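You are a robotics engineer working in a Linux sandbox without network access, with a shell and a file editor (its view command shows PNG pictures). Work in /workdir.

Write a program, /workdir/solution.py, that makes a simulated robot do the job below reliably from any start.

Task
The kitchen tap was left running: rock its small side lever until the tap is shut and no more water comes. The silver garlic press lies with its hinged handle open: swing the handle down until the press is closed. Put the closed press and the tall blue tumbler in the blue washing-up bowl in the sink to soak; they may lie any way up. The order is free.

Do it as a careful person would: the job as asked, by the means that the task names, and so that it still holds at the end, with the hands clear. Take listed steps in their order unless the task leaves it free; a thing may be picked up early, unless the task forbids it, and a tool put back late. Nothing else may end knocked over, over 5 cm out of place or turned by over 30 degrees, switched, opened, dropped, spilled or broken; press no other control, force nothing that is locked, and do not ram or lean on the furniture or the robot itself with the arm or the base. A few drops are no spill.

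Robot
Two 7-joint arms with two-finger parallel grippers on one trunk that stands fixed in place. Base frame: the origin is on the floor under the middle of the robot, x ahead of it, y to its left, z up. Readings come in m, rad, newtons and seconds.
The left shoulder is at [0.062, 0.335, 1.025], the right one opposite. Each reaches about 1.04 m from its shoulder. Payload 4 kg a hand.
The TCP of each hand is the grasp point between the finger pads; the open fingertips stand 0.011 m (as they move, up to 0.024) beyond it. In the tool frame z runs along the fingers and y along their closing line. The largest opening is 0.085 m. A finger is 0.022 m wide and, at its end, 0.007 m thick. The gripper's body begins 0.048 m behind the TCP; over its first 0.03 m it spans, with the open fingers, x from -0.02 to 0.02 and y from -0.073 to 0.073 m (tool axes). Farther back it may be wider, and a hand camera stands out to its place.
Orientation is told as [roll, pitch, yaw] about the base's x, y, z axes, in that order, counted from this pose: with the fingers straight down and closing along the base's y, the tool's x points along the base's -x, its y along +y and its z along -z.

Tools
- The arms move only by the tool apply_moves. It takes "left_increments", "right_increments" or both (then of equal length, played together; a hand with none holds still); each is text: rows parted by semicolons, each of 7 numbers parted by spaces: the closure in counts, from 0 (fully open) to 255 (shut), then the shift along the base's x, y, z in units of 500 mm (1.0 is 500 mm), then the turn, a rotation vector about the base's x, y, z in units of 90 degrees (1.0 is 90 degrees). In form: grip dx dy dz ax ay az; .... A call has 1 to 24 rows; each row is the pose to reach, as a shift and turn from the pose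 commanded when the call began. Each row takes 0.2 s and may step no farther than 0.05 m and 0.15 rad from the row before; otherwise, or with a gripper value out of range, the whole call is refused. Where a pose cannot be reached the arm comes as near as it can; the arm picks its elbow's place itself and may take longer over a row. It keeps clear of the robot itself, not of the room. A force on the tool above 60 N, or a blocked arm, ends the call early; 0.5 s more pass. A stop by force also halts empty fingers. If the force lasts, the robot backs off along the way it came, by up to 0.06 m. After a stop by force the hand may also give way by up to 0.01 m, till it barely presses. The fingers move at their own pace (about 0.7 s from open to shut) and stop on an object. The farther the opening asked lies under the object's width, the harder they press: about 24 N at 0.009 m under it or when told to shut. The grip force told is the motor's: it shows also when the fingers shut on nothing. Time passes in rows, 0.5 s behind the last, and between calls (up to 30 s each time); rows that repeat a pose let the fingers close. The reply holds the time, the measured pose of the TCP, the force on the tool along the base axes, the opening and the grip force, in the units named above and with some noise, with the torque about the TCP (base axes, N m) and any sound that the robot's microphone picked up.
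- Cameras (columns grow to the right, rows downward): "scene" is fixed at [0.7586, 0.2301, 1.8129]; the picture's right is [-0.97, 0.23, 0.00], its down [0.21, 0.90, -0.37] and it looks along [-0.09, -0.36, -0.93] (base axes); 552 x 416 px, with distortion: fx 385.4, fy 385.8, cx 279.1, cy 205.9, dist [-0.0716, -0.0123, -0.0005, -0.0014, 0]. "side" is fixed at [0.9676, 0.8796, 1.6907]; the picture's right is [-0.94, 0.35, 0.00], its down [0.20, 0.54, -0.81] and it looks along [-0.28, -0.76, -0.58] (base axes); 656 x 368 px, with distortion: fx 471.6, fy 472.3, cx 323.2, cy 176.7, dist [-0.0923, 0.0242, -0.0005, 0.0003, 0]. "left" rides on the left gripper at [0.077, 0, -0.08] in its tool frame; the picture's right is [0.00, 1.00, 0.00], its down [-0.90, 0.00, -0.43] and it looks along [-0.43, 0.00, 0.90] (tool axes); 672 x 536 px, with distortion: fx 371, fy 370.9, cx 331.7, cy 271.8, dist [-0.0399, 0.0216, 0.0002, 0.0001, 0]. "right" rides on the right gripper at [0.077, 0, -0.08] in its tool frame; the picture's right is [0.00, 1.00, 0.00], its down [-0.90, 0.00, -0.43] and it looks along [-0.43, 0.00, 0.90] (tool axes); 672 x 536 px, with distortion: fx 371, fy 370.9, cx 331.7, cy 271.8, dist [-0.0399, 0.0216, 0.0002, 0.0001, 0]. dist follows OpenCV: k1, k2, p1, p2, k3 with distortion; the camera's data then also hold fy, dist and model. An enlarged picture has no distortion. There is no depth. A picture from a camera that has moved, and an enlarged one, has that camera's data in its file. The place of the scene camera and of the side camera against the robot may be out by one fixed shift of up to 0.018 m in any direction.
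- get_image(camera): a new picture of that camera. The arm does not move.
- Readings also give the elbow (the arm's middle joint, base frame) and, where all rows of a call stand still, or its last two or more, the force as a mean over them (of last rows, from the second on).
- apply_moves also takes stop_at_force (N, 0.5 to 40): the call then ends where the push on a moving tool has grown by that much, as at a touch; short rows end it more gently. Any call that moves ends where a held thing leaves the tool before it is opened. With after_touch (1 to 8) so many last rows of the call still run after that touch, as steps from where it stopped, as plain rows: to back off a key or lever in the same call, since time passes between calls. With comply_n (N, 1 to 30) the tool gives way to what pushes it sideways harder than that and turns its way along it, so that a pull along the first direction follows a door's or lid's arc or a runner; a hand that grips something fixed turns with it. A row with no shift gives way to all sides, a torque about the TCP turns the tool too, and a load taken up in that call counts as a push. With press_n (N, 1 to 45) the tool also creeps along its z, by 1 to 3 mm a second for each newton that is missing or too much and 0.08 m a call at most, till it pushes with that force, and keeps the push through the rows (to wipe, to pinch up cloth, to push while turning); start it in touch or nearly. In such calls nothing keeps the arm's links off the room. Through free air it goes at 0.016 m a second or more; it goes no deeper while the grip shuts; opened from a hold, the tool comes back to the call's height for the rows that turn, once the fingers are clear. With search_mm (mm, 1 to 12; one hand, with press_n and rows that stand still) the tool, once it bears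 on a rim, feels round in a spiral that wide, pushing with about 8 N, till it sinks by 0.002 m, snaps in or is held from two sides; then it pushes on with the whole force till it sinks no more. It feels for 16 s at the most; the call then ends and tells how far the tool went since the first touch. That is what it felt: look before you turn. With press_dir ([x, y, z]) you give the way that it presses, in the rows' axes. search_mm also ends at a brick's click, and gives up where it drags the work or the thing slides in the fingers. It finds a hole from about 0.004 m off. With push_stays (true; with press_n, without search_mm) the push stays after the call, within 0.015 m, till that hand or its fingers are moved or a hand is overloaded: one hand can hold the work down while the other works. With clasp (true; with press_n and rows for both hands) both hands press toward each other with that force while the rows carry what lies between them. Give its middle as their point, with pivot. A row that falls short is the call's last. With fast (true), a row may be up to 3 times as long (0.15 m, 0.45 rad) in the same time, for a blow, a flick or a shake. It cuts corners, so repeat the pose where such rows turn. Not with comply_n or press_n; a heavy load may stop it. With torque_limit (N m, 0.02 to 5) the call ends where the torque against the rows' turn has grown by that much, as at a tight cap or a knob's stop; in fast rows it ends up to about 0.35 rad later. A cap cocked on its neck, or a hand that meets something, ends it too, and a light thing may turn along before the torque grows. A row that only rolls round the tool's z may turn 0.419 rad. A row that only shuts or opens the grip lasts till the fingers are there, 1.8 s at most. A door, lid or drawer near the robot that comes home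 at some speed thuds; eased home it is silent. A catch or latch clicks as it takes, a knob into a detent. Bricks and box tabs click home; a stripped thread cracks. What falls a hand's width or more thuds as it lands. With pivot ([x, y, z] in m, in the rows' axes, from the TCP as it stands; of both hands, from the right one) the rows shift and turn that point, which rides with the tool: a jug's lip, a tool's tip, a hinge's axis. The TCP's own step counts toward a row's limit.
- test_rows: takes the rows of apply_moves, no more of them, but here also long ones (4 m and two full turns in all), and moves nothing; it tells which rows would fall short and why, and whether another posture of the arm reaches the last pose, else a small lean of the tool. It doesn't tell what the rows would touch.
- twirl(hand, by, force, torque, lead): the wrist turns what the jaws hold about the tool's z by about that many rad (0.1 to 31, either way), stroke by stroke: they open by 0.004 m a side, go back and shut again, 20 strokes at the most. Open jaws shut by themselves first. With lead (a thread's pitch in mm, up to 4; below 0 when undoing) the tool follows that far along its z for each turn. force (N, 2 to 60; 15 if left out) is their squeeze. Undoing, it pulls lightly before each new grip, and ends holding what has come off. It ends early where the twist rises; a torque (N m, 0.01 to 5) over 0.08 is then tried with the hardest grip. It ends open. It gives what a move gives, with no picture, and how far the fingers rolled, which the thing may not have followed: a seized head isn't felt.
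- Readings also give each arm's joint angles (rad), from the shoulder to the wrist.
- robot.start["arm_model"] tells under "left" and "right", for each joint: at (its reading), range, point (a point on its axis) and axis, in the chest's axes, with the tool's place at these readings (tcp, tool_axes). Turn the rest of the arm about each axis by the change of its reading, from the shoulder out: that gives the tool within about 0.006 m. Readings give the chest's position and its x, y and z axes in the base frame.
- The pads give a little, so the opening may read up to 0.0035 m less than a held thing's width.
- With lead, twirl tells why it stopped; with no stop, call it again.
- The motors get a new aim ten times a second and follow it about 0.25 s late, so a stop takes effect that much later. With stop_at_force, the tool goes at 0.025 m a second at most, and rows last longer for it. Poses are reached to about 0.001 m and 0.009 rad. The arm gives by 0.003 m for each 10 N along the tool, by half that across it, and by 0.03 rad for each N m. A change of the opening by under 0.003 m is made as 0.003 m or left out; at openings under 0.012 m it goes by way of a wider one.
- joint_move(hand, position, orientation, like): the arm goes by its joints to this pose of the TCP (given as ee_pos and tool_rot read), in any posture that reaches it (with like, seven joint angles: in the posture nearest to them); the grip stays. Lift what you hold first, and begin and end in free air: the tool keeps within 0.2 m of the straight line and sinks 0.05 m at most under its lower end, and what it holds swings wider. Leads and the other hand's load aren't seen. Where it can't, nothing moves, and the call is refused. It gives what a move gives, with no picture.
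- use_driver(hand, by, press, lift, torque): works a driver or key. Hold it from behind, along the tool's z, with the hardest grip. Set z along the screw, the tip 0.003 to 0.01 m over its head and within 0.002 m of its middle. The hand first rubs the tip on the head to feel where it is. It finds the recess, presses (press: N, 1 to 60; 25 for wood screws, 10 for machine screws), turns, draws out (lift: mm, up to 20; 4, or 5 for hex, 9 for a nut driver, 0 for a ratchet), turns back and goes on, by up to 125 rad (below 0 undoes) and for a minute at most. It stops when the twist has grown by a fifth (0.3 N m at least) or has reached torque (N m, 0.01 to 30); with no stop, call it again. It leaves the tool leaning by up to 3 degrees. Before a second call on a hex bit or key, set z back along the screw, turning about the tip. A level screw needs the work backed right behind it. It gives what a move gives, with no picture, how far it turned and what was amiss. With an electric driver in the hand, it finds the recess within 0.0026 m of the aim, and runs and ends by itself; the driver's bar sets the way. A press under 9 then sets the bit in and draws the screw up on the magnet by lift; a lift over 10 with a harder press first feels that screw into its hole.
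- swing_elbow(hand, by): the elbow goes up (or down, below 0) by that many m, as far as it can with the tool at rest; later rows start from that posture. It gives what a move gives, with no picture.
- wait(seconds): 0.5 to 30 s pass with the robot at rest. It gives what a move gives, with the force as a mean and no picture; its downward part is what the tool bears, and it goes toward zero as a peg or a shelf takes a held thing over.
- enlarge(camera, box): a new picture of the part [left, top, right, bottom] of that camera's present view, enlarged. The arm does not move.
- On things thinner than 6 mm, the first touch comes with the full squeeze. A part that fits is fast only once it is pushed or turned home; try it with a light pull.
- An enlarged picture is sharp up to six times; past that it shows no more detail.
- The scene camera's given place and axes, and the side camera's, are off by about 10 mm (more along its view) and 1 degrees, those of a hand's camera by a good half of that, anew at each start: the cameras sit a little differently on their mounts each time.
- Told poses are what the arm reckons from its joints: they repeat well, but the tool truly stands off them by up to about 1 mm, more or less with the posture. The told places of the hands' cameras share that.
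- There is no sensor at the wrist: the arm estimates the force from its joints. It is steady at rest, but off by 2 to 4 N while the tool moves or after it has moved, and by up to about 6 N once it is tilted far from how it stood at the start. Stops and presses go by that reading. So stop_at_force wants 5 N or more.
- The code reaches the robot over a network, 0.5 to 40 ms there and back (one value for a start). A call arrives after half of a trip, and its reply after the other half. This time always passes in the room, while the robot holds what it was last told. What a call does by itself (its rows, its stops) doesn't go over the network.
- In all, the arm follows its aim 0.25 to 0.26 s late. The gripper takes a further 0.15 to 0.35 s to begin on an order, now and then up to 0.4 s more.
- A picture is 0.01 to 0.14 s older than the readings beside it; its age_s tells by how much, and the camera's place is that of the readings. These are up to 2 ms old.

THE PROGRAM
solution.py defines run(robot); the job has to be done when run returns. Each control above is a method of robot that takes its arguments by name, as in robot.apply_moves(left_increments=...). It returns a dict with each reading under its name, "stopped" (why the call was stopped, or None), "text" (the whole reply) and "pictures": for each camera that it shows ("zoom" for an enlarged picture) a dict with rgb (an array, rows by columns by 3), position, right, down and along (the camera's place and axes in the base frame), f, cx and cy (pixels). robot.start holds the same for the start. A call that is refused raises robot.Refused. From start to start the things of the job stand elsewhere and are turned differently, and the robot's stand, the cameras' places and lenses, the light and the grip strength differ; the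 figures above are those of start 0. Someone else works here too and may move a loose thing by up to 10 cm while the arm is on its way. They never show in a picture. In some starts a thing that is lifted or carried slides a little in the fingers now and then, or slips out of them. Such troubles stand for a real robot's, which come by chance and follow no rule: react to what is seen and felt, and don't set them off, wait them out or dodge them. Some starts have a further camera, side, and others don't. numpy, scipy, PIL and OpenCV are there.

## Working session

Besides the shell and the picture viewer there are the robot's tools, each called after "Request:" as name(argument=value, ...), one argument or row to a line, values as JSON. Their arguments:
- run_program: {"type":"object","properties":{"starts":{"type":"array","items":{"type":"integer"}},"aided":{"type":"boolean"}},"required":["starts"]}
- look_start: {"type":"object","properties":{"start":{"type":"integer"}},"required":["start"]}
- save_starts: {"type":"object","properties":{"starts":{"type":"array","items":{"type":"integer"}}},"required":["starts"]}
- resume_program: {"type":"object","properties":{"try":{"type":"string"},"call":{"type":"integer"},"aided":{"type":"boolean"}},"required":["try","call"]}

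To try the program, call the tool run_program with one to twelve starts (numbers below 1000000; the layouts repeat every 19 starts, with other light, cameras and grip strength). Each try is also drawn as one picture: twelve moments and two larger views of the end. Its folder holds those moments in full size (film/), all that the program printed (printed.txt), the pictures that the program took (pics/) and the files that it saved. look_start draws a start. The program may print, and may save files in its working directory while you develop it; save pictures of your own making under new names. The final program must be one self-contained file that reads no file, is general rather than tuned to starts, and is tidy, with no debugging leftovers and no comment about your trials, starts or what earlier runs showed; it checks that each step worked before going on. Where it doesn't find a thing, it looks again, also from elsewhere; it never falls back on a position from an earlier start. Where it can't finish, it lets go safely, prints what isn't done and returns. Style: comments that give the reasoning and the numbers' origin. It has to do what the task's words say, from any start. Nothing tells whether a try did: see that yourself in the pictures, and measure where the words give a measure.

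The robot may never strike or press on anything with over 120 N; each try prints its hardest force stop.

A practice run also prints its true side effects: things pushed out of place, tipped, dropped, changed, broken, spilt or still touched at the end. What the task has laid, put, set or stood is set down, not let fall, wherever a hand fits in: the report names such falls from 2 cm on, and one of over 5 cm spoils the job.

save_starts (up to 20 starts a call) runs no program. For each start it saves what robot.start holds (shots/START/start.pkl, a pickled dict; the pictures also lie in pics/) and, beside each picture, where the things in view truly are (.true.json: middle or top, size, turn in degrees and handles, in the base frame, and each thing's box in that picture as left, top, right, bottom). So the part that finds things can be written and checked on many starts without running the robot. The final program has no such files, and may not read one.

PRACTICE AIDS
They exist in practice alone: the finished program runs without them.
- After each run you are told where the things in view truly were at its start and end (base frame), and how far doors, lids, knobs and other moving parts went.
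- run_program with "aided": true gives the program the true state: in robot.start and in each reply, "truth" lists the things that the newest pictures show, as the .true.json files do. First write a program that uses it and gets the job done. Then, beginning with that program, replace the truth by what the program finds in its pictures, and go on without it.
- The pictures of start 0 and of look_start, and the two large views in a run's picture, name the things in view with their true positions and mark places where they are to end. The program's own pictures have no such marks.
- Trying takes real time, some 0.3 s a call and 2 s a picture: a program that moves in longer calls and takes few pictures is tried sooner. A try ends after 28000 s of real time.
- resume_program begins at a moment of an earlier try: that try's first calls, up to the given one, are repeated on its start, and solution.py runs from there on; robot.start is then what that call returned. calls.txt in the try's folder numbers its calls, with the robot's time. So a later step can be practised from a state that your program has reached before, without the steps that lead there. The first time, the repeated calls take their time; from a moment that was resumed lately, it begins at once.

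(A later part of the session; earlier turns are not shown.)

Request:
run_program(
  starts=[2,3,4,5,6,7],
  aided=true,
)

```text
start 2: the program ran to its end; ended at 356 s after 132 calls; force stops 0; side effects: garlic press was dropped, not set down; garlic press was let fall 5 cm into its place; picture: runs/013_start2/film.png
truly, at the start (base frame, m): kitchen tap middle [0.948, -0.201, 0.965], turned to 14.0 degrees (shut 0.0, open 40.0); garlic press handle middle [0.551, -0.496, 0.988], turned to 59.9 degrees (shut 0.0, open 115.0); garlic press middle [0.586, -0.457, 0.916], turned 138.0 degrees; washing-up bowl middle [0.785, -0.035, 0.798], turned 180.0 degrees; tall tumbler middle [0.526, 0.313, 1.003], turned -28.0 degrees
truly, at the end (base frame, m): kitchen tap middle [0.942, -0.201, 0.958], turned to -0.0 degrees (shut 0.0, open 40.0); garlic press handle middle [0.797, -0.015, 0.753], turned to 13.9 degrees (shut 0.0, open 115.0); garlic press middle [0.808, -0.048, 0.752], turned -132.0 degrees; washing-up bowl middle [0.788, -0.035, 0.798], turned -180.0 degrees; tall tumbler middle [0.526, 0.313, 1.003], turned -28.0 degrees; hand soap bottle pump middle [0.881, -0.303, 1.103], slid to -0.0 (shut 0.0, open 0.014); dish rag middle [0.924, -0.076, 1.162], its own corners [[0.954, -0.097, 1.102], [0.904, -0.039, 1.109], [0.9, -0.061, 1.118], [0.942, -0.123, 1.122]], 24% lying open; hand soap bottle middle [0.895, -0.303, 0.99], turned -90.0 degrees; dish paste tub middle [0.836, -0.391, 0.965], turned 176.0 degrees; sponge basket middle [0.824, -0.422, 0.938], turned 175.0 degrees; sponge middle [0.803, -0.477, 1.008]; dish brush middle [0.998, -0.338, 1.04], turned 180.0 degrees; soap block middle [0.806, -0.463, 0.949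], turned 175.0 degrees; dish soap bottle middle [0.968, -0.428, 1.077], turned -90.0 degrees; brush pot middle [0.998, -0.338, 0.958], turned 180.0 degrees; mug middle [0.717, 0.38, 0.952], turned 140.0 degrees
truly, parts that move: kitchen tap turns from 0 (shut) to 40 (open) degrees: 14 at the start, -0 to 14 on the way, -0 at the end; garlic press handle turns from 0 (shut) to 115 (open) degrees: 59.9 at the start, -0 to 59.9 on the way, 13.9 at the end; hand soap bottle pump slides from 0 (shut) to 14 (open) mm: -0 at the start, -0 to -0 on the way, -0 at the end; dish soap bottle pump slides from 0 (shut) to 14 (open) mm: -0 at the start, -0 to -0 on the way, -0 at the end
Not done: the garlic press could not be brought into the bowl

start 3: the program ran to its end; ended at 170 s after 80 calls; force stops 0; side effects: none; picture: runs/013_start3/film.png
truly, at the start (base frame, m): kitchen tap middle [0.948, -0.151, 0.965], turned to 14.0 degrees (shut 0.0, open 40.0); garlic press handle middle [0.509, -0.284, 0.988], turned to 59.9 degrees (shut 0.0, open 115.0); garlic press middle [0.521, -0.233, 0.916], turned 168.0 degrees; washing-up bowl middle [0.785, 0.015, 0.798], turned 180.0 degrees; tall tumbler middle [0.539, 0.53, 1.003], turned 50.0 degrees; floral tea towel middle [0.585, -0.572, 1.213], its own corners [[0.584, -0.585, 1.485], [0.655, -0.602, 1.194], [0.596, -0.574, 0.989], [0.491, -0.606, 1.106]], 11% lying open
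truly, at the end (base frame, m): kitchen tap middle [0.942, -0.151, 0.958], turned to -0.0 degrees (shut 0.0, open 40.0); garlic press handle middle [0.77, 0.011, 0.764], turned to -0.0 degrees (shut 0.0, open 115.0); garlic press middle [0.782, 0.017, 0.751], turned 116.0 degrees; washing-up bowl middle [0.785, 0.015, 0.798], turned 180.0 degrees; tall tumbler middle [0.539, 0.53, 1.003], turned 50.0 degrees; floral tea towel middle [0.585, -0.572, 1.213], its own corners [[0.584, -0.585, 1.485], [0.655, -0.602, 1.194], [0.596, -0.574, 0.989], [0.491, -0.606, 1.106]], 11% lying open; sponge middle [0.798, -0.432, 1.008]; hand soap bottle pump middle [0.881, -0.253, 1.103], slid to -0.0 (shut 0.0, open 0.014); dish paste tub middle [0.825, -0.343, 0.965], turned 180.0 degrees; soap block middle [0.8, -0.417, 0.949], turned 180.0 degrees; mug middle [0.717, 0.43, 0.952], turned 140.0 degrees; sponge basket middle [0.815, -0.375, 0.938], turned 180.0 degrees; hand soap bottle middle [0.895, -0.253, 0.99], turned -90.0 degrees
truly, parts that move: kitchen tap turns from 0 (shut) to 40 (open) degrees: 14 at the start, -0 to 14 on the way, -0 at the end; garlic press handle turns from 0 (shut) to 115 (open) degrees: 59.9 at the start, -0 to 59.9 on the way, -0 at the end; hand soap bottle pump slides from 0 (shut) to 14 (open) mm: -0 at the start, -0 to -0 on the way, -0 at the end; dish soap bottle pump slides from 0 (shut) to 14 (open) mm: -0 at the start, -0 to -0 on the way, -0 at the end
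Not done: there is no room to reach the press's handle

start 4: the program ran to its end; ended at 167 s after 77 calls; force stops 0; side effects: none; picture: runs/013_start4/film.png
truly, at the start (base frame, m): kitchen tap middle [0.948, -0.101, 0.965], turned to 14.0 degrees (shut 0.0, open 40.0); garlic press handle middle [0.502, -0.214, 0.988], turned to 59.9 degrees (shut 0.0, open 115.0); garlic press middle [0.52, -0.264, 0.916], turned 20.0 degrees; washing-up bowl middle [0.785, 0.065, 0.798], turned 180.0 degrees; tall tumbler middle [0.547, 0.134, 1.003], turned -108.0 degrees; floral tea towel middle [0.585, -0.522, 1.213], its own corners [[0.584, -0.535, 1.485], [0.655, -0.552, 1.194], [0.596, -0.524, 0.989], [0.491, -0.556, 1.106]], 11% lying open
truly, at the end (base frame, m): kitchen tap middle [0.942, -0.101, 0.958], turned to -0.0 degrees (shut 0.0, open 40.0); garlic press handle middle [0.769, 0.062, 0.764], turned to -0.0 degrees (shut 0.0, open 115.0); garlic press middle [0.78, 0.068, 0.751], turned 119.0 degrees; washing-up bowl middle [0.785, 0.065, 0.798], turned 180.0 degrees; tall tumbler middle [0.547, 0.134, 1.003], turned -108.0 degrees; floral tea towel middle [0.585, -0.522, 1.213], its own corners [[0.584, -0.535, 1.485], [0.655, -0.552, 1.194], [0.596, -0.524, 0.989], [0.491, -0.556, 1.106]], 11% lying open; small pot holder middle [0.576, -0.544, 1.361], its own corners [[0.575, -0.545, 1.424], [0.522, -0.529, 1.361], [0.577, -0.541, 1.301], [0.631, -0.542, 1.363]], 34% lying open; sponge middle [0.798, -0.382, 1.008]; hand soap bottle pump middle [0.881, -0.203, 1.103], slid to -0.0 (shut 0.0, open 0.014); dish paste tub middle [0.825, -0.293, 0.965], turned 180.0 degrees; soap block middle [0.8, -0.367, 0.949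], turned 180.0 degrees; mug middle [0.717, 0.48, 0.952], turned 140.0 degrees; sponge basket middle [0.815, -0.325, 0.938], turned 180.0 degrees; hand soap bottle middle [0.895, -0.203, 0.99], turned -90.0 degrees
truly, parts that move: kitchen tap turns from 0 (shut) to 40 (open) degrees: 14 at the start, -0 to 14 on the way, -0 at the end; garlic press handle turns from 0 (shut) to 115 (open) degrees: 59.9 at the start, -0 to 59.9 on the way, -0 at the end; hand soap bottle pump slides from 0 (shut) to 14 (open) mm: -0 at the start, -0 to -0 on the way, -0 at the end; dish soap bottle pump slides from 0 (shut) to 14 (open) mm: -0 at the start, -0 to -0 on the way, -0 at the end
Not done: there is no room to reach the press's handle

start 5: the program ran to its end; ended at 222 s after 103 calls; force stops 0; side effects: none; picture: runs/013_start5/film.png
truly, at the start (base frame, m): kitchen tap middle [0.948, -0.101, 0.965], turned to 14.0 degrees (shut 0.0, open 40.0); garlic press handle middle [0.641, -0.381, 0.988], turned to 59.9 degrees (shut 0.0, open 115.0); garlic press middle [0.589, -0.375, 0.916], turned -97.0 degrees; washing-up bowl middle [0.785, 0.065, 0.798], turned 180.0 degrees; tall tumbler middle [0.544, 0.227, 1.003], turned -164.0 degrees; floral tea towel middle [0.585, -0.522, 1.213], its own corners [[0.584, -0.535, 1.485], [0.655, -0.552, 1.194], [0.596, -0.524, 0.989], [0.491, -0.556, 1.106]], 11% lying open; small pot holder middle [0.576, -0.544, 1.361], its own corners [[0.575, -0.545, 1.424], [0.522, -0.529, 1.361], [0.577, -0.541, 1.301], [0.631, -0.542, 1.363]], 34% lying open
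truly, at the end (base frame, m): kitchen tap middle [0.942, -0.101, 0.958], turned to -0.0 degrees (shut 0.0, open 40.0); garlic press handle middle [0.603, -0.377, 0.929], turned to -0.0 degrees (shut 0.0, open 115.0); garlic press middle [0.589, -0.375, 0.916], turned -97.0 degrees; washing-up bowl middle [0.785, 0.065, 0.798], turned 180.0 degrees; tall tumbler middle [0.544, 0.227, 1.003], turned -164.0 degrees; floral tea towel middle [0.585, -0.522, 1.213], its own corners [[0.584, -0.535, 1.485], [0.655, -0.552, 1.194], [0.596, -0.524, 0.989], [0.491, -0.556, 1.106]], 11% lying open; sponge middle [0.798, -0.382, 1.008]; soap block middle [0.8, -0.367, 0.949], turned 180.0 degrees; dish paste tub middle [0.825, -0.293, 0.965], turned 180.0 degrees; sponge basket middle [0.815, -0.325, 0.938], turned 180.0 degrees; small pot holder middle [0.576, -0.544, 1.361], its own corners [[0.575, -0.545, 1.424], [0.522, -0.529, 1.361], [0.577, -0.541, 1.301], [0.631, -0.542, 1.363]], 34% lying open; hand soap bottle pump middle [0.881, -0.203, 1.103], slid to -0.0 (shut 0.0, open 0.014); hand soap bottle middle [0.895, -0.203, 0.99], turned -90.0 degrees; pot holder middle [0.769, -0.532, 1.402], its own corners [[0.769, -0.535, 1.487], [0.708, -0.506, 1.397], [0.772, -0.548, 1.323], [0.821, -0.493, 1.397]], 40% lying open; dish soap bottle middle [0.968, -0.328, 1.077], turned -90.0 degrees; mug middle [0.717, 0.48, 0.952], turned 140.0 degrees
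truly, parts that move: kitchen tap turns from 0 (shut) to 40 (open) degrees: 14 at the start, -0 to 14 on the way, -0 at the end; garlic press handle turns from 0 (shut) to 115 (open) degrees: 59.9 at the start, -0 to 59.9 on the way, -0 at the end; hand soap bottle pump slides from 0 (shut) to 14 (open) mm: -0 at the start, -0 to -0 on the way, -0 at the end; dish soap bottle pump slides from 0 (shut) to 14 (open) mm: -0 at the start, -0 to -0 on the way, -0 at the end
Not done: the garlic press could not be brought into the bowl

start 6: the program ran to its end; ended at 120 s after 44 calls; force stops 0; side effects: none; picture: runs/013_start6/film.png
truly, at the start (base frame, m): kitchen tap middle [0.948, -0.201, 0.965], turned to 14.0 degrees (shut 0.0, open 40.0); garlic press handle middle [0.6, -0.471, 0.988], turned to 59.9 degrees (shut 0.0, open 115.0); garlic press middle [0.597, -0.418, 0.916], turned -176.0 degrees; washing-up bowl middle [0.785, -0.035, 0.798], turned 180.0 degrees; tall tumbler middle [0.516, 0.442, 1.003], turned 132.0 degrees; floral tea towel middle [0.585, -0.622, 1.213], its own corners [[0.584, -0.635, 1.485], [0.655, -0.652, 1.194], [0.596, -0.624, 0.989], [0.491, -0.656, 1.106]], 11% lying open; small pot holder middle [0.576, -0.644, 1.361], its own corners [[0.575, -0.645, 1.424], [0.522, -0.629, 1.361], [0.577, -0.641, 1.301], [0.631, -0.642, 1.363]], 34% lying open; sponge middle [0.798, -0.482, 1.008]; magnetic list board middle [0.43, -0.802, 1.21], turned -90.0 degrees; marker pen middle [0.427, -0.802, 1.239], turned -90.0 degrees
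truly, at the end (base frame, m): kitchen tap middle [0.942, -0.201, 0.958], turned to -0.0 degrees (shut 0.0, open 40.0); garlic press handle middle [0.654, -0.443, 0.929], turned to -0.0 degrees (shut 0.0, open 115.0); garlic press middle [0.659, -0.431, 0.916], turned 158.0 degrees; washing-up bowl middle [0.785, -0.035, 0.798], turned 180.0 degrees; tall tumbler middle [0.516, 0.442, 1.003], turned 132.0 degrees; floral tea towel middle [0.585, -0.622, 1.213], its own corners [[0.584, -0.635, 1.485], [0.655, -0.652, 1.194], [0.596, -0.624, 0.989], [0.491, -0.656, 1.106]], 11% lying open; small pot holder middle [0.576, -0.644, 1.361], its own corners [[0.575, -0.645, 1.424], [0.522, -0.629, 1.361], [0.577, -0.641, 1.301], [0.631, -0.642, 1.363]], 34% lying open; hand soap bottle pump middle [0.881, -0.303, 1.103], slid to -0.0 (shut 0.0, open 0.014); sponge middle [0.798, -0.482, 1.008]; dish paste tub middle [0.825, -0.393, 0.965], turned 180.0 degrees; soap block middle [0.8, -0.467, 0.949], turned 180.0 degrees; mug middle [0.717, 0.38, 0.952], turned 140.0 degrees; sponge basket middle [0.815, -0.425, 0.938], turned 180.0 degrees; hand soap bottle middle [0.895, -0.303, 0.99], turned -90.0 degrees
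truly, parts that move: kitchen tap turns from 0 (shut) to 40 (open) degrees: 14 at the start, -0 to 14 on the way, -0 at the end; garlic press handle turns from 0 (shut) to 115 (open) degrees: 59.9 at the start, -0 to 59.9 on the way, -0 at the end; hand soap bottle pump slides from 0 (shut) to 14 (open) mm: -0 at the start, -0 to -0 on the way, -0 at the end; dish soap bottle pump slides from 0 (shut) to 14 (open) mm: -0 at the start, -0 to -0 on the way, -0 at the end
Not done: there is no clear way to take the garlic press to the bowl

start 7: the program ran to its end; ended at 248 s after 110 calls; force stops 0; side effects: none; picture: runs/013_start7/film.png
truly, at the start (base frame, m): kitchen tap middle [0.948, -0.201, 0.965], turned to 14.0 degrees (shut 0.0, open 40.0); garlic press handle middle [0.601, -0.328, 0.988], turned to 59.9 degrees (shut 0.0, open 115.0); garlic press middle [0.554, -0.352, 0.916], turned -63.0 degrees; washing-up bowl middle [0.785, -0.035, 0.798], turned 180.0 degrees; tall tumbler middle [0.518, 0.466, 1.003], turned -11.0 degrees; floral tea towel middle [0.585, -0.622, 1.213], its own corners [[0.584, -0.635, 1.485], [0.655, -0.652, 1.194], [0.596, -0.624, 0.989], [0.491, -0.656, 1.106]], 11% lying open
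truly, at the end (base frame, m): kitchen tap middle [0.942, -0.201, 0.958], turned to -0.0 degrees (shut 0.0, open 40.0); garlic press handle middle [0.796, -0.03, 0.764], turned to -0.0 degrees (shut 0.0, open 115.0); garlic press middle [0.784, -0.035, 0.751], turned -68.0 degrees; washing-up bowl middle [0.785, -0.035, 0.798], turned 180.0 degrees; tall tumbler middle [0.782, -0.035, 0.801], turned 164.0 degrees; floral tea towel middle [0.585, -0.622, 1.213], its own corners [[0.584, -0.635, 1.485], [0.655, -0.652, 1.194], [0.596, -0.624, 0.989], [0.491, -0.656, 1.106]], 11% lying open; small pot holder middle [0.576, -0.644, 1.361], its own corners [[0.575, -0.645, 1.424], [0.522, -0.629, 1.361], [0.577, -0.641, 1.301], [0.631, -0.642, 1.363]], 34% lying open; mug middle [0.717, 0.38, 0.952], turned 140.0 degrees
truly, parts that move: kitchen tap turns from 0 (shut) to 40 (open) degrees: 14 at the start, -0 to 14 on the way, -0 at the end; garlic press handle turns from 0 (shut) to 115 (open) degrees: 59.9 at the start, -0 to 59.9 on the way, -0 at the end; hand soap bottle pump slides from 0 (shut) to 14 (open) mm: -0 at the start, -0 to -0 on the way, -0 at the end; dish soap bottle pump slides from 0 (shut) to 14 (open) mm: -0 at the start, -0 to -0 on the way, -0 at the end
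```

```bash
cd /workdir && awk '/FOUND tumbler/{f=1} f' runs/013_start2/log.txt | cut -c1-190 | head -75
```

```text
FOUND tumbler [0.5253 0.3128 1.003  0.     0.    ]
   t 76.2 left [0.4301 0.4202 1.24  ] w 0.0852 [-0. -1. -2.] [-0.3 -0.1  0.   1.4 -0.1  1.5  0.3] 
close gaps [-0.0002 -0.001  -0.0079 -0.0079 -0.0677 -0.0677  0.02    0.0015]
   t 77.2 right [ 0.4303 -0.3301  1.2405] w 0.0000 [-0. -2.  2.] [ 0.  -0.1  0.   1.4  0.   1.5  0. ] 
   t 81.2 right [ 0.548  -0.503   1.1536] w 0.0000 [-1. -2.  2.] [-0.3  0.6 -0.   0.7  0.2  1.9  1.1] 
LOOK 8 right | tap [0.942, -0.201, 0.958] -0.0 | handle [0.551, -0.496, 0.988] 59.9 | press [0.586, -0.457, 0.916] (138.0, 0) | bowl [0.785, -0.035, 0.798] (180.0, 0) | tumbler [0.526, 0.313
fit press [ 0.5325 -0.5185  0.924   0.849   0.      0.      1.1011] 78 0.68
   t 82.1 right [ 0.5439 -0.5045  1.1614] w 0.0000 [-1. -2.  3.] [-0.3  0.6 -0.   0.7  0.2  2.   1.2] 
LOOK 9 right | tap [0.942, -0.201, 0.958] -0.0 | handle [0.551, -0.496, 0.988] 59.9 | press [0.586, -0.457, 0.916] (138.0, 0) | bowl [0.785, -0.035, 0.798] (180.0, 0) | tumbler [0.526, 0.313
fit press [ 0.5301 -0.5195  0.924   0.8313  0.      0.      1.0705] 75 0.73
   t 83.0 right [ 0.5457 -0.5029  1.1562] w 0.0000 [ 0. -2.  4.] [-0.3  0.6 -0.   0.7  0.2  1.9  1.1] 
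LOOK 10 right | tap [0.942, -0.201, 0.958] -0.0 | handle [0.551, -0.496, 0.988] 59.9 | press [0.586, -0.457, 0.916] (138.0, 0) | bowl [0.785, -0.035, 0.798] (180.0, 0) | tumbler [0.526, 0.31
fit press [ 0.5302 -0.5199  0.924   0.8362  0.      0.      1.0505] 71 0.7
   t 86.5 right [ 0.5458 -0.5023  1.084 ] w 0.0000 [-1. -2.  2.] [-0.3  0.6 -0.   1.   0.2  1.7  1.1] 
LOOK 11 right | tap [0.942, -0.201, 0.958] -0.0 | handle [0.551, -0.496, 0.988] 59.9 | press [0.586, -0.457, 0.916] (138.0, 0) | bowl [0.785, -0.035, 0.798] (180.0, 0) | tumbler [0.526, 0.31
fit press [ 0.5304 -0.5202  0.924   0.8368  0.      0.      1.0509] 62 0.46
   t 88.1 right [ 0.5462 -0.5022  1.1539] w 0.0000 [ 1. -0.  1.] [-0.3  0.6 -0.   0.7  0.2  1.9  1.1] 
   t 92.2 right [ 0.5079 -0.317   1.2007] w 0.0000 [ 1. -2.  1.] [ 0.   0.  -0.   1.4  0.   1.2 -0. ] 
LOOK 12 right | tap [0.942, -0.201, 0.958] -0.0 | handle [0.551, -0.496, 0.988] 59.9 | press [0.586, -0.457, 0.916] (138.0, 0) | bowl [0.785, -0.035, 0.798] (180.0, 0) | tumbler [0.526, 0.31
   t 97.7 right [ 0.5081 -0.2369  1.17  ] w 0.0000 [ 2. -3.  4.] [ 0.7  0.2 -0.   1.6  0.9  1.4 -1.7] 
LOOK 13 right | tap [0.942, -0.201, 0.958] -0.0 | handle [0.551, -0.496, 0.988] 59.9 | press [0.586, -0.457, 0.916] (138.0, 0) | bowl [0.785, -0.035, 0.798] (180.0, 0) | tumbler [0.526, 0.31
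bowl [ 0.7833 -0.0359]
FOUND garlic press [ 0.5317 -0.5206  0.924   0.8513  0.      0.      1.0432]
close gaps [ 0.0003 -0.0007 -0.0079 -0.0079 -0.0677 -0.0677  0.02    0.0021]
   t 102.6 right [ 0.508  -0.2371  1.17  ] w 0.0000 [ 2. -3.  4.] [ 0.7  0.2 -0.   1.6  0.9  1.4 -1.7] 
   t 111.5 right [ 0.5484 -0.502   1.1533] w 0.0000 [ 0. -2.  3.] [-0.3  0.6 -0.   0.7  0.2  1.9  1.1] 
LOOK 14 right | tap [0.942, -0.201, 0.958] -0.0 | handle [0.551, -0.496, 0.988] 59.9 | press [0.586, -0.457, 0.916] (138.0, 0) | bowl [0.785, -0.035, 0.798] (180.0, 0) | tumbler [0.526, 0.31
fit press [ 0.5322 -0.5189  0.924   0.8553  0.      0.      1.0997] 80 0.69
   t 112.5 right [ 0.5441 -0.505   1.1604] w 0.0000 [-1. -1.  3.] [-0.3  0.6 -0.   0.7  0.2  2.   1.2] 
LOOK 15 right | tap [0.942, -0.201, 0.958] -0.0 | handle [0.551, -0.496, 0.988] 59.9 | press [0.586, -0.457, 0.916] (138.0, 0) | bowl [0.785, -0.035, 0.798] (180.0, 0) | tumbler [0.526, 0.31
fit press [ 0.5305 -0.5191  0.924   0.8408  0.      0.      1.0933] 71 0.65
   t 115.9 right [ 0.5434 -0.5042  1.089 ] w 0.0000 [ 1. -1.  2.] [-0.3  0.6 -0.   1.   0.2  1.7  1.1] 
LOOK 16 right | tap [0.942, -0.201, 0.958] -0.0 | handle [0.551, -0.496, 0.988] 59.9 | press [0.586, -0.457, 0.916] (138.0, 0) | bowl [0.785, -0.035, 0.798] (180.0, 0) | tumbler [0.526, 0.31
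fit press [ 0.5304 -0.52    0.924   0.8462  0.      0.      1.0531] 85 0.7
   t 116.8 right [ 0.5463 -0.5018  1.0845] w 0.0000 [-2. -2.  3.] [-0.3  0.6 -0.   1.   0.2  1.7  1.1] 
LOOK 17 right | tap [0.942, -0.201, 0.958] -0.0 | handle [0.551, -0.496, 0.988] 59.9 | press [0.586, -0.457, 0.916] (138.0, 0) | bowl [0.785, -0.035, 0.798] (180.0, 0) | tumbler [0.526, 0.31
fit press [ 0.5345 -0.5183  0.924   0.8765  0.      0.      1.0842] 79 0.6
   t 117.6 right [ 0.5471 -0.5034  1.0888] w 0.0000 [-1. -3.  2.] [-0.3  0.6 -0.1  1.   0.2  1.7  1.1] 
LOOK 18 right | tap [0.942, -0.201, 0.958] -0.0 | handle [0.551, -0.496, 0.988] 59.9 | press [0.586, -0.457, 0.916] (138.0, 0) | bowl [0.785, -0.035, 0.798] (180.0, 0) | tumbler [0.526, 0.31
fit press [ 0.5307 -0.5205  0.924   0.8569  0.      0.      1.0568] 87 0.66
   t 119.2 right [ 0.5472 -0.5033  1.159 ] w 0.0000 [ 0. -2.  3.] [-0.3  0.6 -0.   0.7  0.2  1.9  1.2] 
   t 123.4 right [ 0.5084 -0.3166  1.2001] w 0.0000 [ 2. -0. -0.] [-0.   0.  -0.   1.4  0.   1.2 -0. ] 
LOOK 19 right | tap [0.942, -0.201, 0.958] -0.0 | handle [0.551, -0.496, 0.988] 59.9 | press [0.586, -0.457, 0.916] (138.0, 0) | bowl [0.785, -0.035, 0.798] (180.0, 0) | tumbler [0.526, 0.31
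   t 128.9 right [ 0.5082 -0.2367  1.1701] w 0.0000 [1. 0. 2.] [ 0.7  0.2 -0.   1.6  0.9  1.4 -1.7] 
LOOK 20 right | tap [0.942, -0.201, 0.958] -0.0 | handle [0.551, -0.496, 0.988] 59.9 | press [0.586, -0.457, 0.916] (138.0, 0) | bowl [0.785, -0.035, 0.798] (180.0, 0) | tumbler [0.526, 0.31
bowl [ 0.7836 -0.036 ]
FOUND garlic press [ 0.5318 -0.5206  0.924   0.8499  0.      0.      1.0468]
close gaps [ 0.     -0.0008 -0.0079 -0.0079 -0.0676 -0.0676  0.02    0.0019]
   t 134.1 right [ 0.5082 -0.2369  1.1701] w 0.0000 [1. 0. 2.] [ 0.7  0.2 -0.   1.6  0.9  1.4 -1.7] 
   t 142.9 right [ 0.5479 -0.5022  1.1541] w 0.0000 [-1. -2.  2.] [-0.3  0.6 -0.   0.7  0.2  1.9  1.1] 
LOOK 21 right | tap [0.942, -0.201, 0.958] -0.0 | handle [0.551, -0.496, 0.988] 59.9 | press [0.586, -0.457, 0.916] (138.0, 0) | bowl [0.785, -0.035, 0.798] (180.0, 0) | tumbler [0.526, 0.31
fit press [ 0.5295 -0.5202  0.924   0.8337  0.      0.      1.0648] 78 0.71
   t 143.7 right [ 0.5451 -0.5032  1.1551] w 0.0000 [-0. -1.  2.] [-0.3  0.6 -0.   0.7  0.2  1.9  1.1] 
LOOK 22 right | tap [0.942, -0.201, 0.958] -0.0 | handle [0.551, -0.496, 0.988] 59.9 | press [0.586, -0.457, 0.916] (138.0, 0) | bowl [0.785, -0.035, 0.798] (180.0, 0) | tumbler [0.526, 0.31
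fit press [ 0.5298 -0.5201  0.924   0.836   0.      0.      1.0689] 70 0.65
   t 147.1 right [ 0.5441 -0.5039  1.0873] w 0.0000 [-0. -2.  2.] [-0.3  0.6 -0.   1.   0.2  1.7  1.1] 
LOOK 23 right | tap [0.942, -0.201, 0.958] -0.0 | handle [0.551, -0.496, 0.988] 59.9 | press [0.586, -0.457, 0.916] (138.0, 0) | bowl [0.785, -0.035, 0.798] (180.0, 0) | tumbler [0.526, 0.31
fit press [ 0.5306 -0.5198  0.924   0.8469  0.      0.      1.0601] 83 0.64
   t 155.2 right [ 0.6094 -0.4318  0.9617] w 0.0000 [ 0. -1.  2.] [-0.1  0.7 -0.   1.1  0.2  1.4  0.9] STOP stopped in row 24 (right hand): the force on the tool changed by as much as was as
   t 156.2 right [ 0.6085 -0.4314  0.9808] w 0.0000 [-1. -1.  1.] [-0.1  0.7 -0.   1.   0.2  1.5  0.9] 
   t 158.0 right [ 0.6088 -0.4313  0.9812] w 0.0456 [-1. -1.  2.] [-0.1  0.7 -0.   1.   0.2  1.5  0.9] 
   t 159.3 right [ 0.6088 -0.4314  1.0909] w 0.0456 [ 1. -2.  1.] [-0.1  0.7 -0.   0.7  0.2  1.8  1. ] 
LOOK 24 right | tap [0.942, -0.201, 0.958] -0.0 | handle [0.577, -0.467, 0.929] -0.0 | press [0.586, -0.457, 0.916] (138.0, 0) | bowl [0.785, -0.035, 0.798] (180.0, 0) | tumbler [0.526, 0.31
fit press [ 0.5298 -0.5203  0.924   0.8392  0.      0.      0.0215] 83 0.81
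   t 160.3 right [ 0.6088 -0.4314  1.0911] w 0.0456 [ 1. -2.  2.] [-0.1  0.7 -0.   0.7  0.2  1.8  1. ] 
   t 170.2 right [ 0.5804 -0.465   1.0427] w 0.0456 [-2. -1.  4.] [-0.1  0.8  0.   0.8  0.3  1.8 -2.2] 
LOOK 25 right | tap [0.942, -0.201, 0.958] -0.0 | handle [0.577, -0.467, 0.929] -0.0 | press [0.586, -0.457, 0.916] (138.0, 0) | bowl [0.785, -0.035, 0.798] (180.0, 0) | tumbler [0.526, 0.31
fit press [ 0.53   -0.5193  0.924   0.8441  0.      0.     -0.0103] 84 0.91
   t 173.6 right [ 0.5797 -0.4628  0.9725] w 0.0456 [ 1. -1.  4.] [-0.1  0.8 -0.   1.   0.4  1.6 -2.3] 
LOOK 26 right | tap [0.942, -0.201, 0.958] -0.0 | handle [0.577, -0.467, 0.929] -0.0 | press [0.586, -0.457, 0.916] (138.0, 0) | bowl [0.785, -0.035, 0.798] (180.0, 0) | tumbler [0.526, 0.31
fit press [ 0.5295 -0.5203  0.924   0.847   0.      0.     -0.0488] 52 0.72
   t 175.9 right [ 0.5793 -0.4637  0.933 ] w 0.0456 [ 2. -2.  4.] [-0.1  0.8 -0.   1.1  0.3  1.5 -2.3] 
   t 177.4 right [ 0.5792 -0.4638  0.9334] w 0.0180 [ 3. -3.  3.] [-0.1  0.8 -0.   1.1  0.3  1.5 -2.3] 
   t 178.5 right [ 0.5786 -0.4638  0.9545] w 0.0180 [0. 0. 2.] [-0.1  0.8 -0.   1.   0.3  1.6 -2.3] 
   t 179.9 right [ 0.6091 -0.3948  0.955 ] w 0.0180 [-0. -0.  6.] [ 0.1  0.8  0.   1.1  0.4  1.4 -2. ] 
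```

View /workdir/runs/013_start2/film.png

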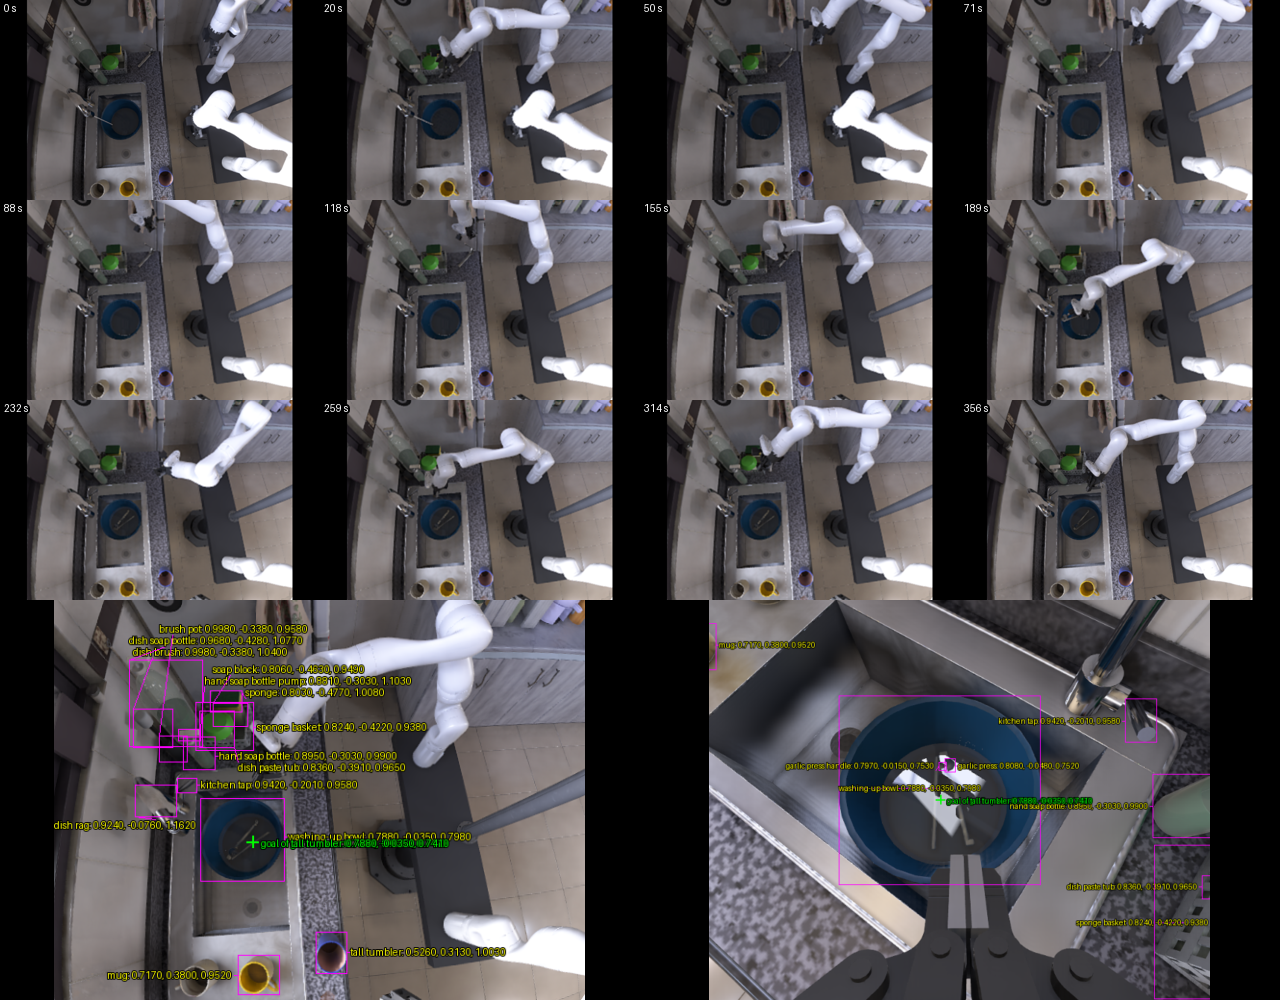

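```bash
cd /workdir && cat > lg.sh <<'EOF'
#!/bin/sh
# lg.sh rundir from_t to_t : compact log
awk -v a=$2 -v b=$3 '/^   t /{t=$2} t>=a&&t<=b' $1/log.txt | sed -E 's/\| tap [^|]*//; s/\| bowl [^|]*//; s/\| handle \[[^]]*\]/h/; s/STOP stopped in row ([0-9]+) \([a-z ]*\): the/STOP r\1/; s/ +/ /g; s/ 0\. 0\. / /; s/(right|left) //' | cut -c1-${4:-135}
EOF
chmod +x lg.sh; ./lg.sh runs/013_start2 179 262 | sed -E 's/\| tumbler.*//'
```

```text
 t 179.9 [ 0.6091 -0.3948 0.955 ] w 0.0180 [-0. -0. 6.] [ 0.1 0.8 0. 1.1 0.4 1.4 -2. ] 
 t 181.3 [ 0.6404 -0.3533 0.9626] w 0.0180 [ 4. -34. 14.] [ 0.2 0.7 -0. 1.2 0.5 1.3 -1.8] 
 t 183.1 [ 0.6678 -0.2543 0.9534] w 0.0080 [-1. -2. 1.] [ 0.3 0.7 0. 1.2 0.5 1.1 -1.5] 
 t 184.9 [ 0.6979 -0.1856 0.9535] w 0.0080 [1. 0. 1.] [ 0.4 0.7 0. 1.2 0.4 0.9 -1.1] 
 t 187.1 [ 0.7282 -0.1157 0.9528] w 0.0080 [ 1. -2. 0.] [ 0.4 0.7 0. 1.2 0.2 0.9 -0.6] 
 t 189.4 [ 0.7576 -0.0466 0.9534] w 0.0080 [2. 1. 0.] [ 0.4 0.8 -0. 1. -0. 0.9 0. ] 
 t 190.5 [ 0.7697 -0.0417 0.8872] w 0.0080 [-0. 1. -0.] [ 0.4 0.9 -0. 1. -0. 0.8 0. ] 
LOOK 27 h 15.1 | press [0.825, -0.061, 0.886] (-158.0, 95) 
bowl None
 t 191.3 [ 0.7697 -0.0417 0.8877] w 0.0080 [-0. 1. 0.] [ 0.4 0.9 -0. 1. -0. 0.8 0. ] 
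 t 195.3 [ 0.7814 -0.0362 0.8106] w 0.0080 [ 2. 0. -1.] [ 0.4 1.1 -0. 1. -0. 0.7 0. ] STOP r9 force on the tool changed by as much as w
set down [-0.0105 -0.0036 0.0427]
 t 196.8 [ 0.7827 -0.0362 0.811 ] w 0.0452 [-0. 0. 3.] [0.4 1.1 0. 1. 0. 0.7 0. ] 
 t 198.3 [ 0.755 -0.0471 0.8745] w 0.0448 [ 1. -0. -0.] [0.4 0.9 0. 1.1 0. 0.7 0. ] 
 t 199.6 [ 0.7546 -0.0477 0.9657] w 0.0452 [ 1. -1. 2.] [ 0.4 0.8 -0. 0.9 0. 0.9 0. ] 
LOOK 28 h 13.9 | press [0.808, -0.048, 0.752] (-132.0, 90) 
 t 201.4 [ 0.7176 -0.0768 1.0498] w 0.0452 [-1. 1. 2.] [ 0.4 0.5 0. 1.3 0. 0.6 -0. ] 
LOOK 29 h 13.9 | press [0.808, -0.048, 0.752] (-132.0, 90) 
bowl [ 0.7878 -0.0345]
 t 210.9 [ 0.6781 -0.1477 1.1206] w 0.0452 [1. 1. 2.] [ 0.1 0.4 -0. 1.4 -0.4 0.7 0.7] 
LOOK 30 h 13.9 | press [0.808, -0.048, 0.752] (-132.0, 90) 
bowl [ 0.7877 -0.0345]
 t 220.3 [ 0.5077 -0.3174 1.2002] w 0.0452 [1. 0. 2.] [ 0.1 0. 0.1 1.4 0. 1.2 -0. ] 
LOOK 31 h 13.9 | press [0.808, -0.048, 0.752] (-132.0, 90) 
bowl [ 0.7871 -0.0348]
 t 232.4 [ 0.5077 -0.2366 1.1697] w 0.0452 [1. 0. 3.] [ 0.7 0.2 -0.1 1.6 0.9 1.4 -1.7] 
LOOK 32 h 13.9 | press [0.808, -0.048, 0.752] (-132.0, 90) 
bowl [ 0.7861 -0.0352]
FOUND garlic press [ 0.8099 -0.1891 0.924 3.1457 -0.0576]
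 t 240.1 [ 0.5076 -0.237 1.1699] w 0.0452 [1. 0. 3.] [ 0.7 0.2 -0.1 1.6 0.9 1.4 -1.7] 
 t 244.8 [ 0.735 -0.1895 1.0423] w 0.0448 [0. 2. 1.] [ 0.2 0.6 -0. 1.1 0.1 1. -0.3] 
LOOK 33 h 13.9 | press [0.808, -0.048, 0.752] (-132.0, 90) 
fit press [ 0.853 -0.1837 0.924 3.1494 -0.1086] 48 0.49
 t 247.2 [ 0.7782 -0.1843 1.0434] w 0.0452 [-1. 0. 3.] [ 0.2 0.8 -0. 0.8 0.1 1.1 -0.3] 
LOOK 34 h 13.9 | press [0.808, -0.048, 0.752] (-132.0, 90) 
fit press [ 0.8672 -0.1823 0.924 3.1357 -0.1039] 54 0.55
 t 248.4 [ 0.792 -0.1824 1.0432] w 0.0448 [ 1. -0. 2.] [ 0.2 0.8 -0. 0.7 0.1 1.2 -0.3] 
LOOK 35 h 13.9 | press [0.808, -0.048, 0.752] (-132.0, 90) 
fit press [ 0.8679 -0.1826 0.924 3.1366 -0.1031] 56 0.57
 t 251.8 [ 0.7927 -0.1817 0.9722] w 0.0448 [ 1. -1. 2.] [ 0.2 0.8 0. 0.9 0.1 1. -0.3] 
LOOK 36 h 13.9 | press [0.808, -0.048, 0.752] (-132.0, 90) 
fit press [ 0.8641 -0.1821 0.924 3.1468 -0.1027] 35 0.5
 t 254.1 [ 0.7895 -0.182 0.933 ] w 0.0452 [-0. -1. 3.] [ 0.2 0.8 -0. 1. 0.1 0.9 -0.3] 
 t 255.6 [ 0.7895 -0.182 0.9329] w 0.0000 [-0. -1. 3.] [ 0.2 0.8 -0. 1. 0.1 0.9 -0.3] 
 t 257.3 [ 0.7895 -0.182 0.933 ] w 0.0452 [-0. -1. 3.] [ 0.2 0.8 -0. 1. 0.1 0.9 -0.3] 
 t 258.8 [ 0.7887 -0.1825 1.0036] w 0.0452 [1. 0. 1.] [ 0.2 0.8 -0. 0.9 0.1 1.1 -0.3] 
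LOOK 37 h 13.9 | press [0.808, -0.048, 0.752] (-132.0, 90) 
 t 261.5 [ 0.5081 -0.3174 1.2003] w 0.0452 [1. 1. 1.] [ -0. 1.4 0. 1.2 -0. ] 
LOOK 38 h 13.9 | press [0.808, -0.048, 0.752] (-132.0, 90) 
bowl [ 0.787 -0.0358]
```

```bash
cd /workdir && ./lg.sh runs/013_start5 76 175 | sed -E 's/\| tumbler.*//' | head -70; for s in 3 4; do grep FOUND runs/013_start$s/log.txt; done
```

```text
 t 76.7 [ 0.4301 -0.3303 1.2403] w 0.0000 [2. 1. 2.] [ 0. -0.1 0. 1.4 0. 1.5 -0. ] 
 t 79.2 [ 0.6482 -0.3832 1.153 ] w 0.0000 [1. 1. 2.] [-0.1 0.6 0. 0.7 -0. 1.7 -0. ] 
LOOK 8 h 59.9 | press [0.589, -0.375, 0.916] (-97.0, 0) 
fit press [ 0.6693 -0.3846 0.924 3.0352 1.0365] 41 0.72
 t 80.0 [ 0.6431 -0.3819 1.1526] w 0.0000 [2. 1. 2.] [-0.1 0.6 -0. 0.8 0. 1.6 -0. ] 
LOOK 9 h 59.9 | press [0.589, -0.375, 0.916] (-97.0, 0) 
fit press [ 0.6687 -0.3845 0.924 3.0344 1.0359] 43 0.72
 t 83.6 [ 0.6439 -0.3819 1.0823] w 0.0000 [-0. -0. 1.] [-0.1 0.5 -0. 1. 0. 1.4 -0. ] 
LOOK 10 h 59.9 | press [0.589, -0.375, 0.916] (-97.0, 0) 
fit press [ 0.6681 -0.3845 0.924 3.0332 1.03 ] 30 0.63
 t 85.2 [ 0.6443 -0.3813 1.1526] w 0.0000 [ 1. -0. 3.] [-0.1 0.6 -0. 0.7 0. 1.7 -0. ] 
 t 87.6 [ 0.5079 -0.2182 1.2001] w 0.0000 [-1. -0. 2.] [ 0.2 0.1 -0.1 1.4 0.2 1.3 -0.4] 
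LOOK 11 h 59.9 | press [0.589, -0.375, 0.916] (-97.0, 0) 
 t 92.5 [ 0.5079 -0.1385 1.1695] w 0.0000 [-1. 1. 2.] [ 0.9 0.3 0. 1.4 0.8 1.6 -1.7] 
LOOK 12 h 59.9 | press [0.589, -0.375, 0.916] (-97.0, 0) 
bowl [0.7818 0.0629]
FOUND garlic press [ 0.6722 -0.3876 0.924 3.0075 1.042 ]
close gaps [-1. 0.0117 -1. -1. -1. -1. -1. 0.0195]
 t 97.5 [ 0.5079 -0.1385 1.1696] w 0.0000 [-1. 1. 2.] [ 0.9 0.3 0. 1.4 0.8 1.6 -1.7] 
 t 103.2 [ 0.6478 -0.3846 1.1524] w 0.0000 [1. 1. 2.] [-0.1 0.6 0. 0.7 0. 1.7 -0. ] 
LOOK 13 h 59.9 | press [0.589, -0.375, 0.916] (-97.0, 0) 
fit press [ 0.6698 -0.384 0.924 3.0365 1.0425] 42 0.74
 t 104.1 [ 0.645 -0.3806 1.1541] w 0.0000 [2. 1. 2.] [-0.1 0.6 -0. 0.7 0. 1.7 -0. ] 
LOOK 14 h 59.9 | press [0.589, -0.375, 0.916] (-97.0, 0) 
fit press [ 0.6695 -0.3844 0.924 3.0402 1.0352] 42 0.71
 t 107.6 [ 0.6435 -0.3825 1.0815] w 0.0000 [0. 1. 1.] [-0.1 0.5 -0. 1. 0. 1.4 -0. ] 
LOOK 15 h 59.9 | press [0.589, -0.375, 0.916] (-97.0, 0) 
fit press [ 0.6701 -0.3845 0.924 3.0529 1.0722] 35 0.73
 t 108.6 [ 0.6487 -0.3823 1.0873] w 0.0000 [-0. 0. 1.] [-0.1 0.6 -0. 1. 0. 1.4 -0. ] 
LOOK 16 h 59.9 | press [0.589, -0.375, 0.916] (-97.0, 0) 
fit press [ 0.6711 -0.3848 0.924 3.0528 1.0727] 32 0.67
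 t 110.3 [ 0.6492 -0.3819 1.1572] w 0.0000 [0. 0. 2.] [-0.1 0.6 -0. 0.7 0. 1.7 -0. ] 
 t 112.9 [ 0.5077 -0.2184 1.2003] w 0.0000 [2. 1. 2.] [ 0.2 0.1 -0.1 1.4 0.2 1.3 -0.4] 
LOOK 17 h 59.9 | press [0.589, -0.375, 0.916] (-97.0, 0) 
 t 117.7 [ 0.5078 -0.1379 1.17 ] w 0.0000 [-2. -1. 2.] [ 0.9 0.3 0. 1.4 0.8 1.6 -1.7] 
LOOK 18 h 59.9 | press [0.589, -0.375, 0.916] (-97.0, 0) 
bowl [0.7819 0.0627]
FOUND garlic press [ 0.6725 -0.3874 0.924 3.0114 1.0397]
close gaps [-1. 0.0118 -1. -1. -1. -1. -1. 0.0194]
 t 122.8 [ 0.5078 -0.1381 1.1701] w 0.0000 [-2. -1. 2.] [ 0.9 0.3 0. 1.4 0.8 1.6 -1.7] 
 t 128.4 [ 0.6475 -0.385 1.152 ] w 0.0000 [1. 1. 2.] [-0.1 0.6 -0. 0.7 0. 1.7 -0. ] 
LOOK 19 h 59.9 | press [0.589, -0.375, 0.916] (-97.0, 0) 
fit press [ 0.6701 -0.3851 0.924 3.0393 1.1069] 44 0.75
 t 129.6 [ 0.6525 -0.3824 1.1614] w 0.0000 [1. 0. 1.] [-0.1 0.6 -0. 0.6 0. 1.7 -0. ] 
LOOK 20 h 59.9 | press [0.589, -0.375, 0.916] (-97.0, 0) 
fit press [ 0.6695 -0.3839 0.924 3.0474 1.1134] 45 0.74
 t 133.0 [ 0.6521 -0.3824 1.0927] w 0.0000 [-0. 0. 1.] [-0.1 0.6 -0. 0.9 0. 1.4 -0. ] 
LOOK 21 h 59.9 | press [0.589, -0.375, 0.916] (-97.0, 0) 
fit press [ 0.6702 -0.385 0.924 3.0375 1.1198] 33 0.69
 t 134.7 [ 0.6523 -0.3822 1.1621] w 0.0000 [2. 0. 2.] [-0.1 0.6 -0. 0.6 0. 1.7 -0. ] 
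 t 137.4 [ 0.5073 -0.2179 1.2005] w 0.0000 [-2. 0. 3.] [ 0.2 0.1 -0.1 1.4 0.2 1.3 -0.4] 
LOOK 22 h 59.9 | press [0.589, -0.375, 0.916] (-97.0, 0) 
 t 142.2 [ 0.5082 -0.1384 1.1701] w 0.0000 [-2. 0. 3.] [ 0.9 0.3 0. 1.4 0.8 1.6 -1.7] 
LOOK 23 h 59.9 | press [0.589, -0.375, 0.916] (-97.0, 0) 
bowl [0.7818 0.0629]
FOUND garlic press [ 0.6725 -0.3873 0.924 3.0141 1.0395]
close gaps [-1. 0.0118 -1. -1. -1. -1. -1. 0.0192]
 t 147.3 [ 0.5082 -0.1385 1.1702] w 0.0000 [-2. 0. 3.] [ 0.9 0.3 0. 1.4 0.8 1.6 -1.7] 
 t 152.9 [ 0.6479 -0.3842 1.1524] w 0.0000 [1. 2. 1.] [-0.1 0.6 -0. 0.7 0. 1.7 -0. ] 
LOOK 24 h 59.9 | press [0.589, -0.375, 0.916] (-97.0, 0) 
fit press [ 0.6686 -0.385 0.924 3.0116 1.0591] 38 0.66
 t 153.8 [ 0.6453 -0.3821 1.1562] w 0.0000 [1. 2. 2.] [-0.1 0.6 -0. 0.7 0. 1.7 -0.1] 
LOOK 25 h 59.9 | press [0.589, -0.375, 0.916] (-97.0, 0) 
fit press [ 0.669 -0.3844 0.924 3.034 1.0358] 43 0.73
 t 154.7 [ 0.6441 -0.3812 1.1524] w 0.0000 [1. 2. 1.] [-0.1 0.6 -0. 0.7 0. 1.7 -0. ] 
LOOK 26 h 59.9 | press [0.589, -0.375, 0.916] (-97.0, 0) 
fit press [ 0.6689 -0.3843 0.924 3.0357 1.0316] 42 0.72
 t 158.2 [ 0.6426 -0.3819 1.081 ] w 0.0000 [0. 1. 4.] [-0.1 0.5 -0. 1. 0. 1.4 -0. ] 
LOOK 27 h 59.9 | press [0.589, -0.375, 0.916] (-97.0, 0) 
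fit press [ 0.6703 -0.3845 0.924 3.0468 1.0519] 35 0.71
FOUND garlic press [ 0.5018 -0.3156  0.924   1.3523  0.      0.      1.0512]
FOUND tumbler [0.5366 0.5284 1.003  0.     0.    ]
FOUND garlic press [ 0.7078 -0.0201  0.759   0.4559  0.      0.      0.5448]
FOUND garlic press [ 0.8095 -0.1411  0.924   3.1377  0.      0.      0.0108]
FOUND garlic press [ 0.7074 -0.0127  0.759   0.4561  0.      0.      1.9892]
FOUND garlic press [ 0.4899 -0.1829  0.924   5.0557  0.      0.      1.0294]
FOUND tumbler [0.5466 0.1357 1.003  0.     0.    ]
FOUND garlic press [0.7074 0.0273 0.759  0.4762 0.     0.     0.5936]
FOUND garlic press [ 0.8077 -0.0947  0.924   3.123   0.      0.     -0.0591]
FOUND garlic press [0.7063 0.0345 0.759  0.4847 0.     0.     1.9913]
```

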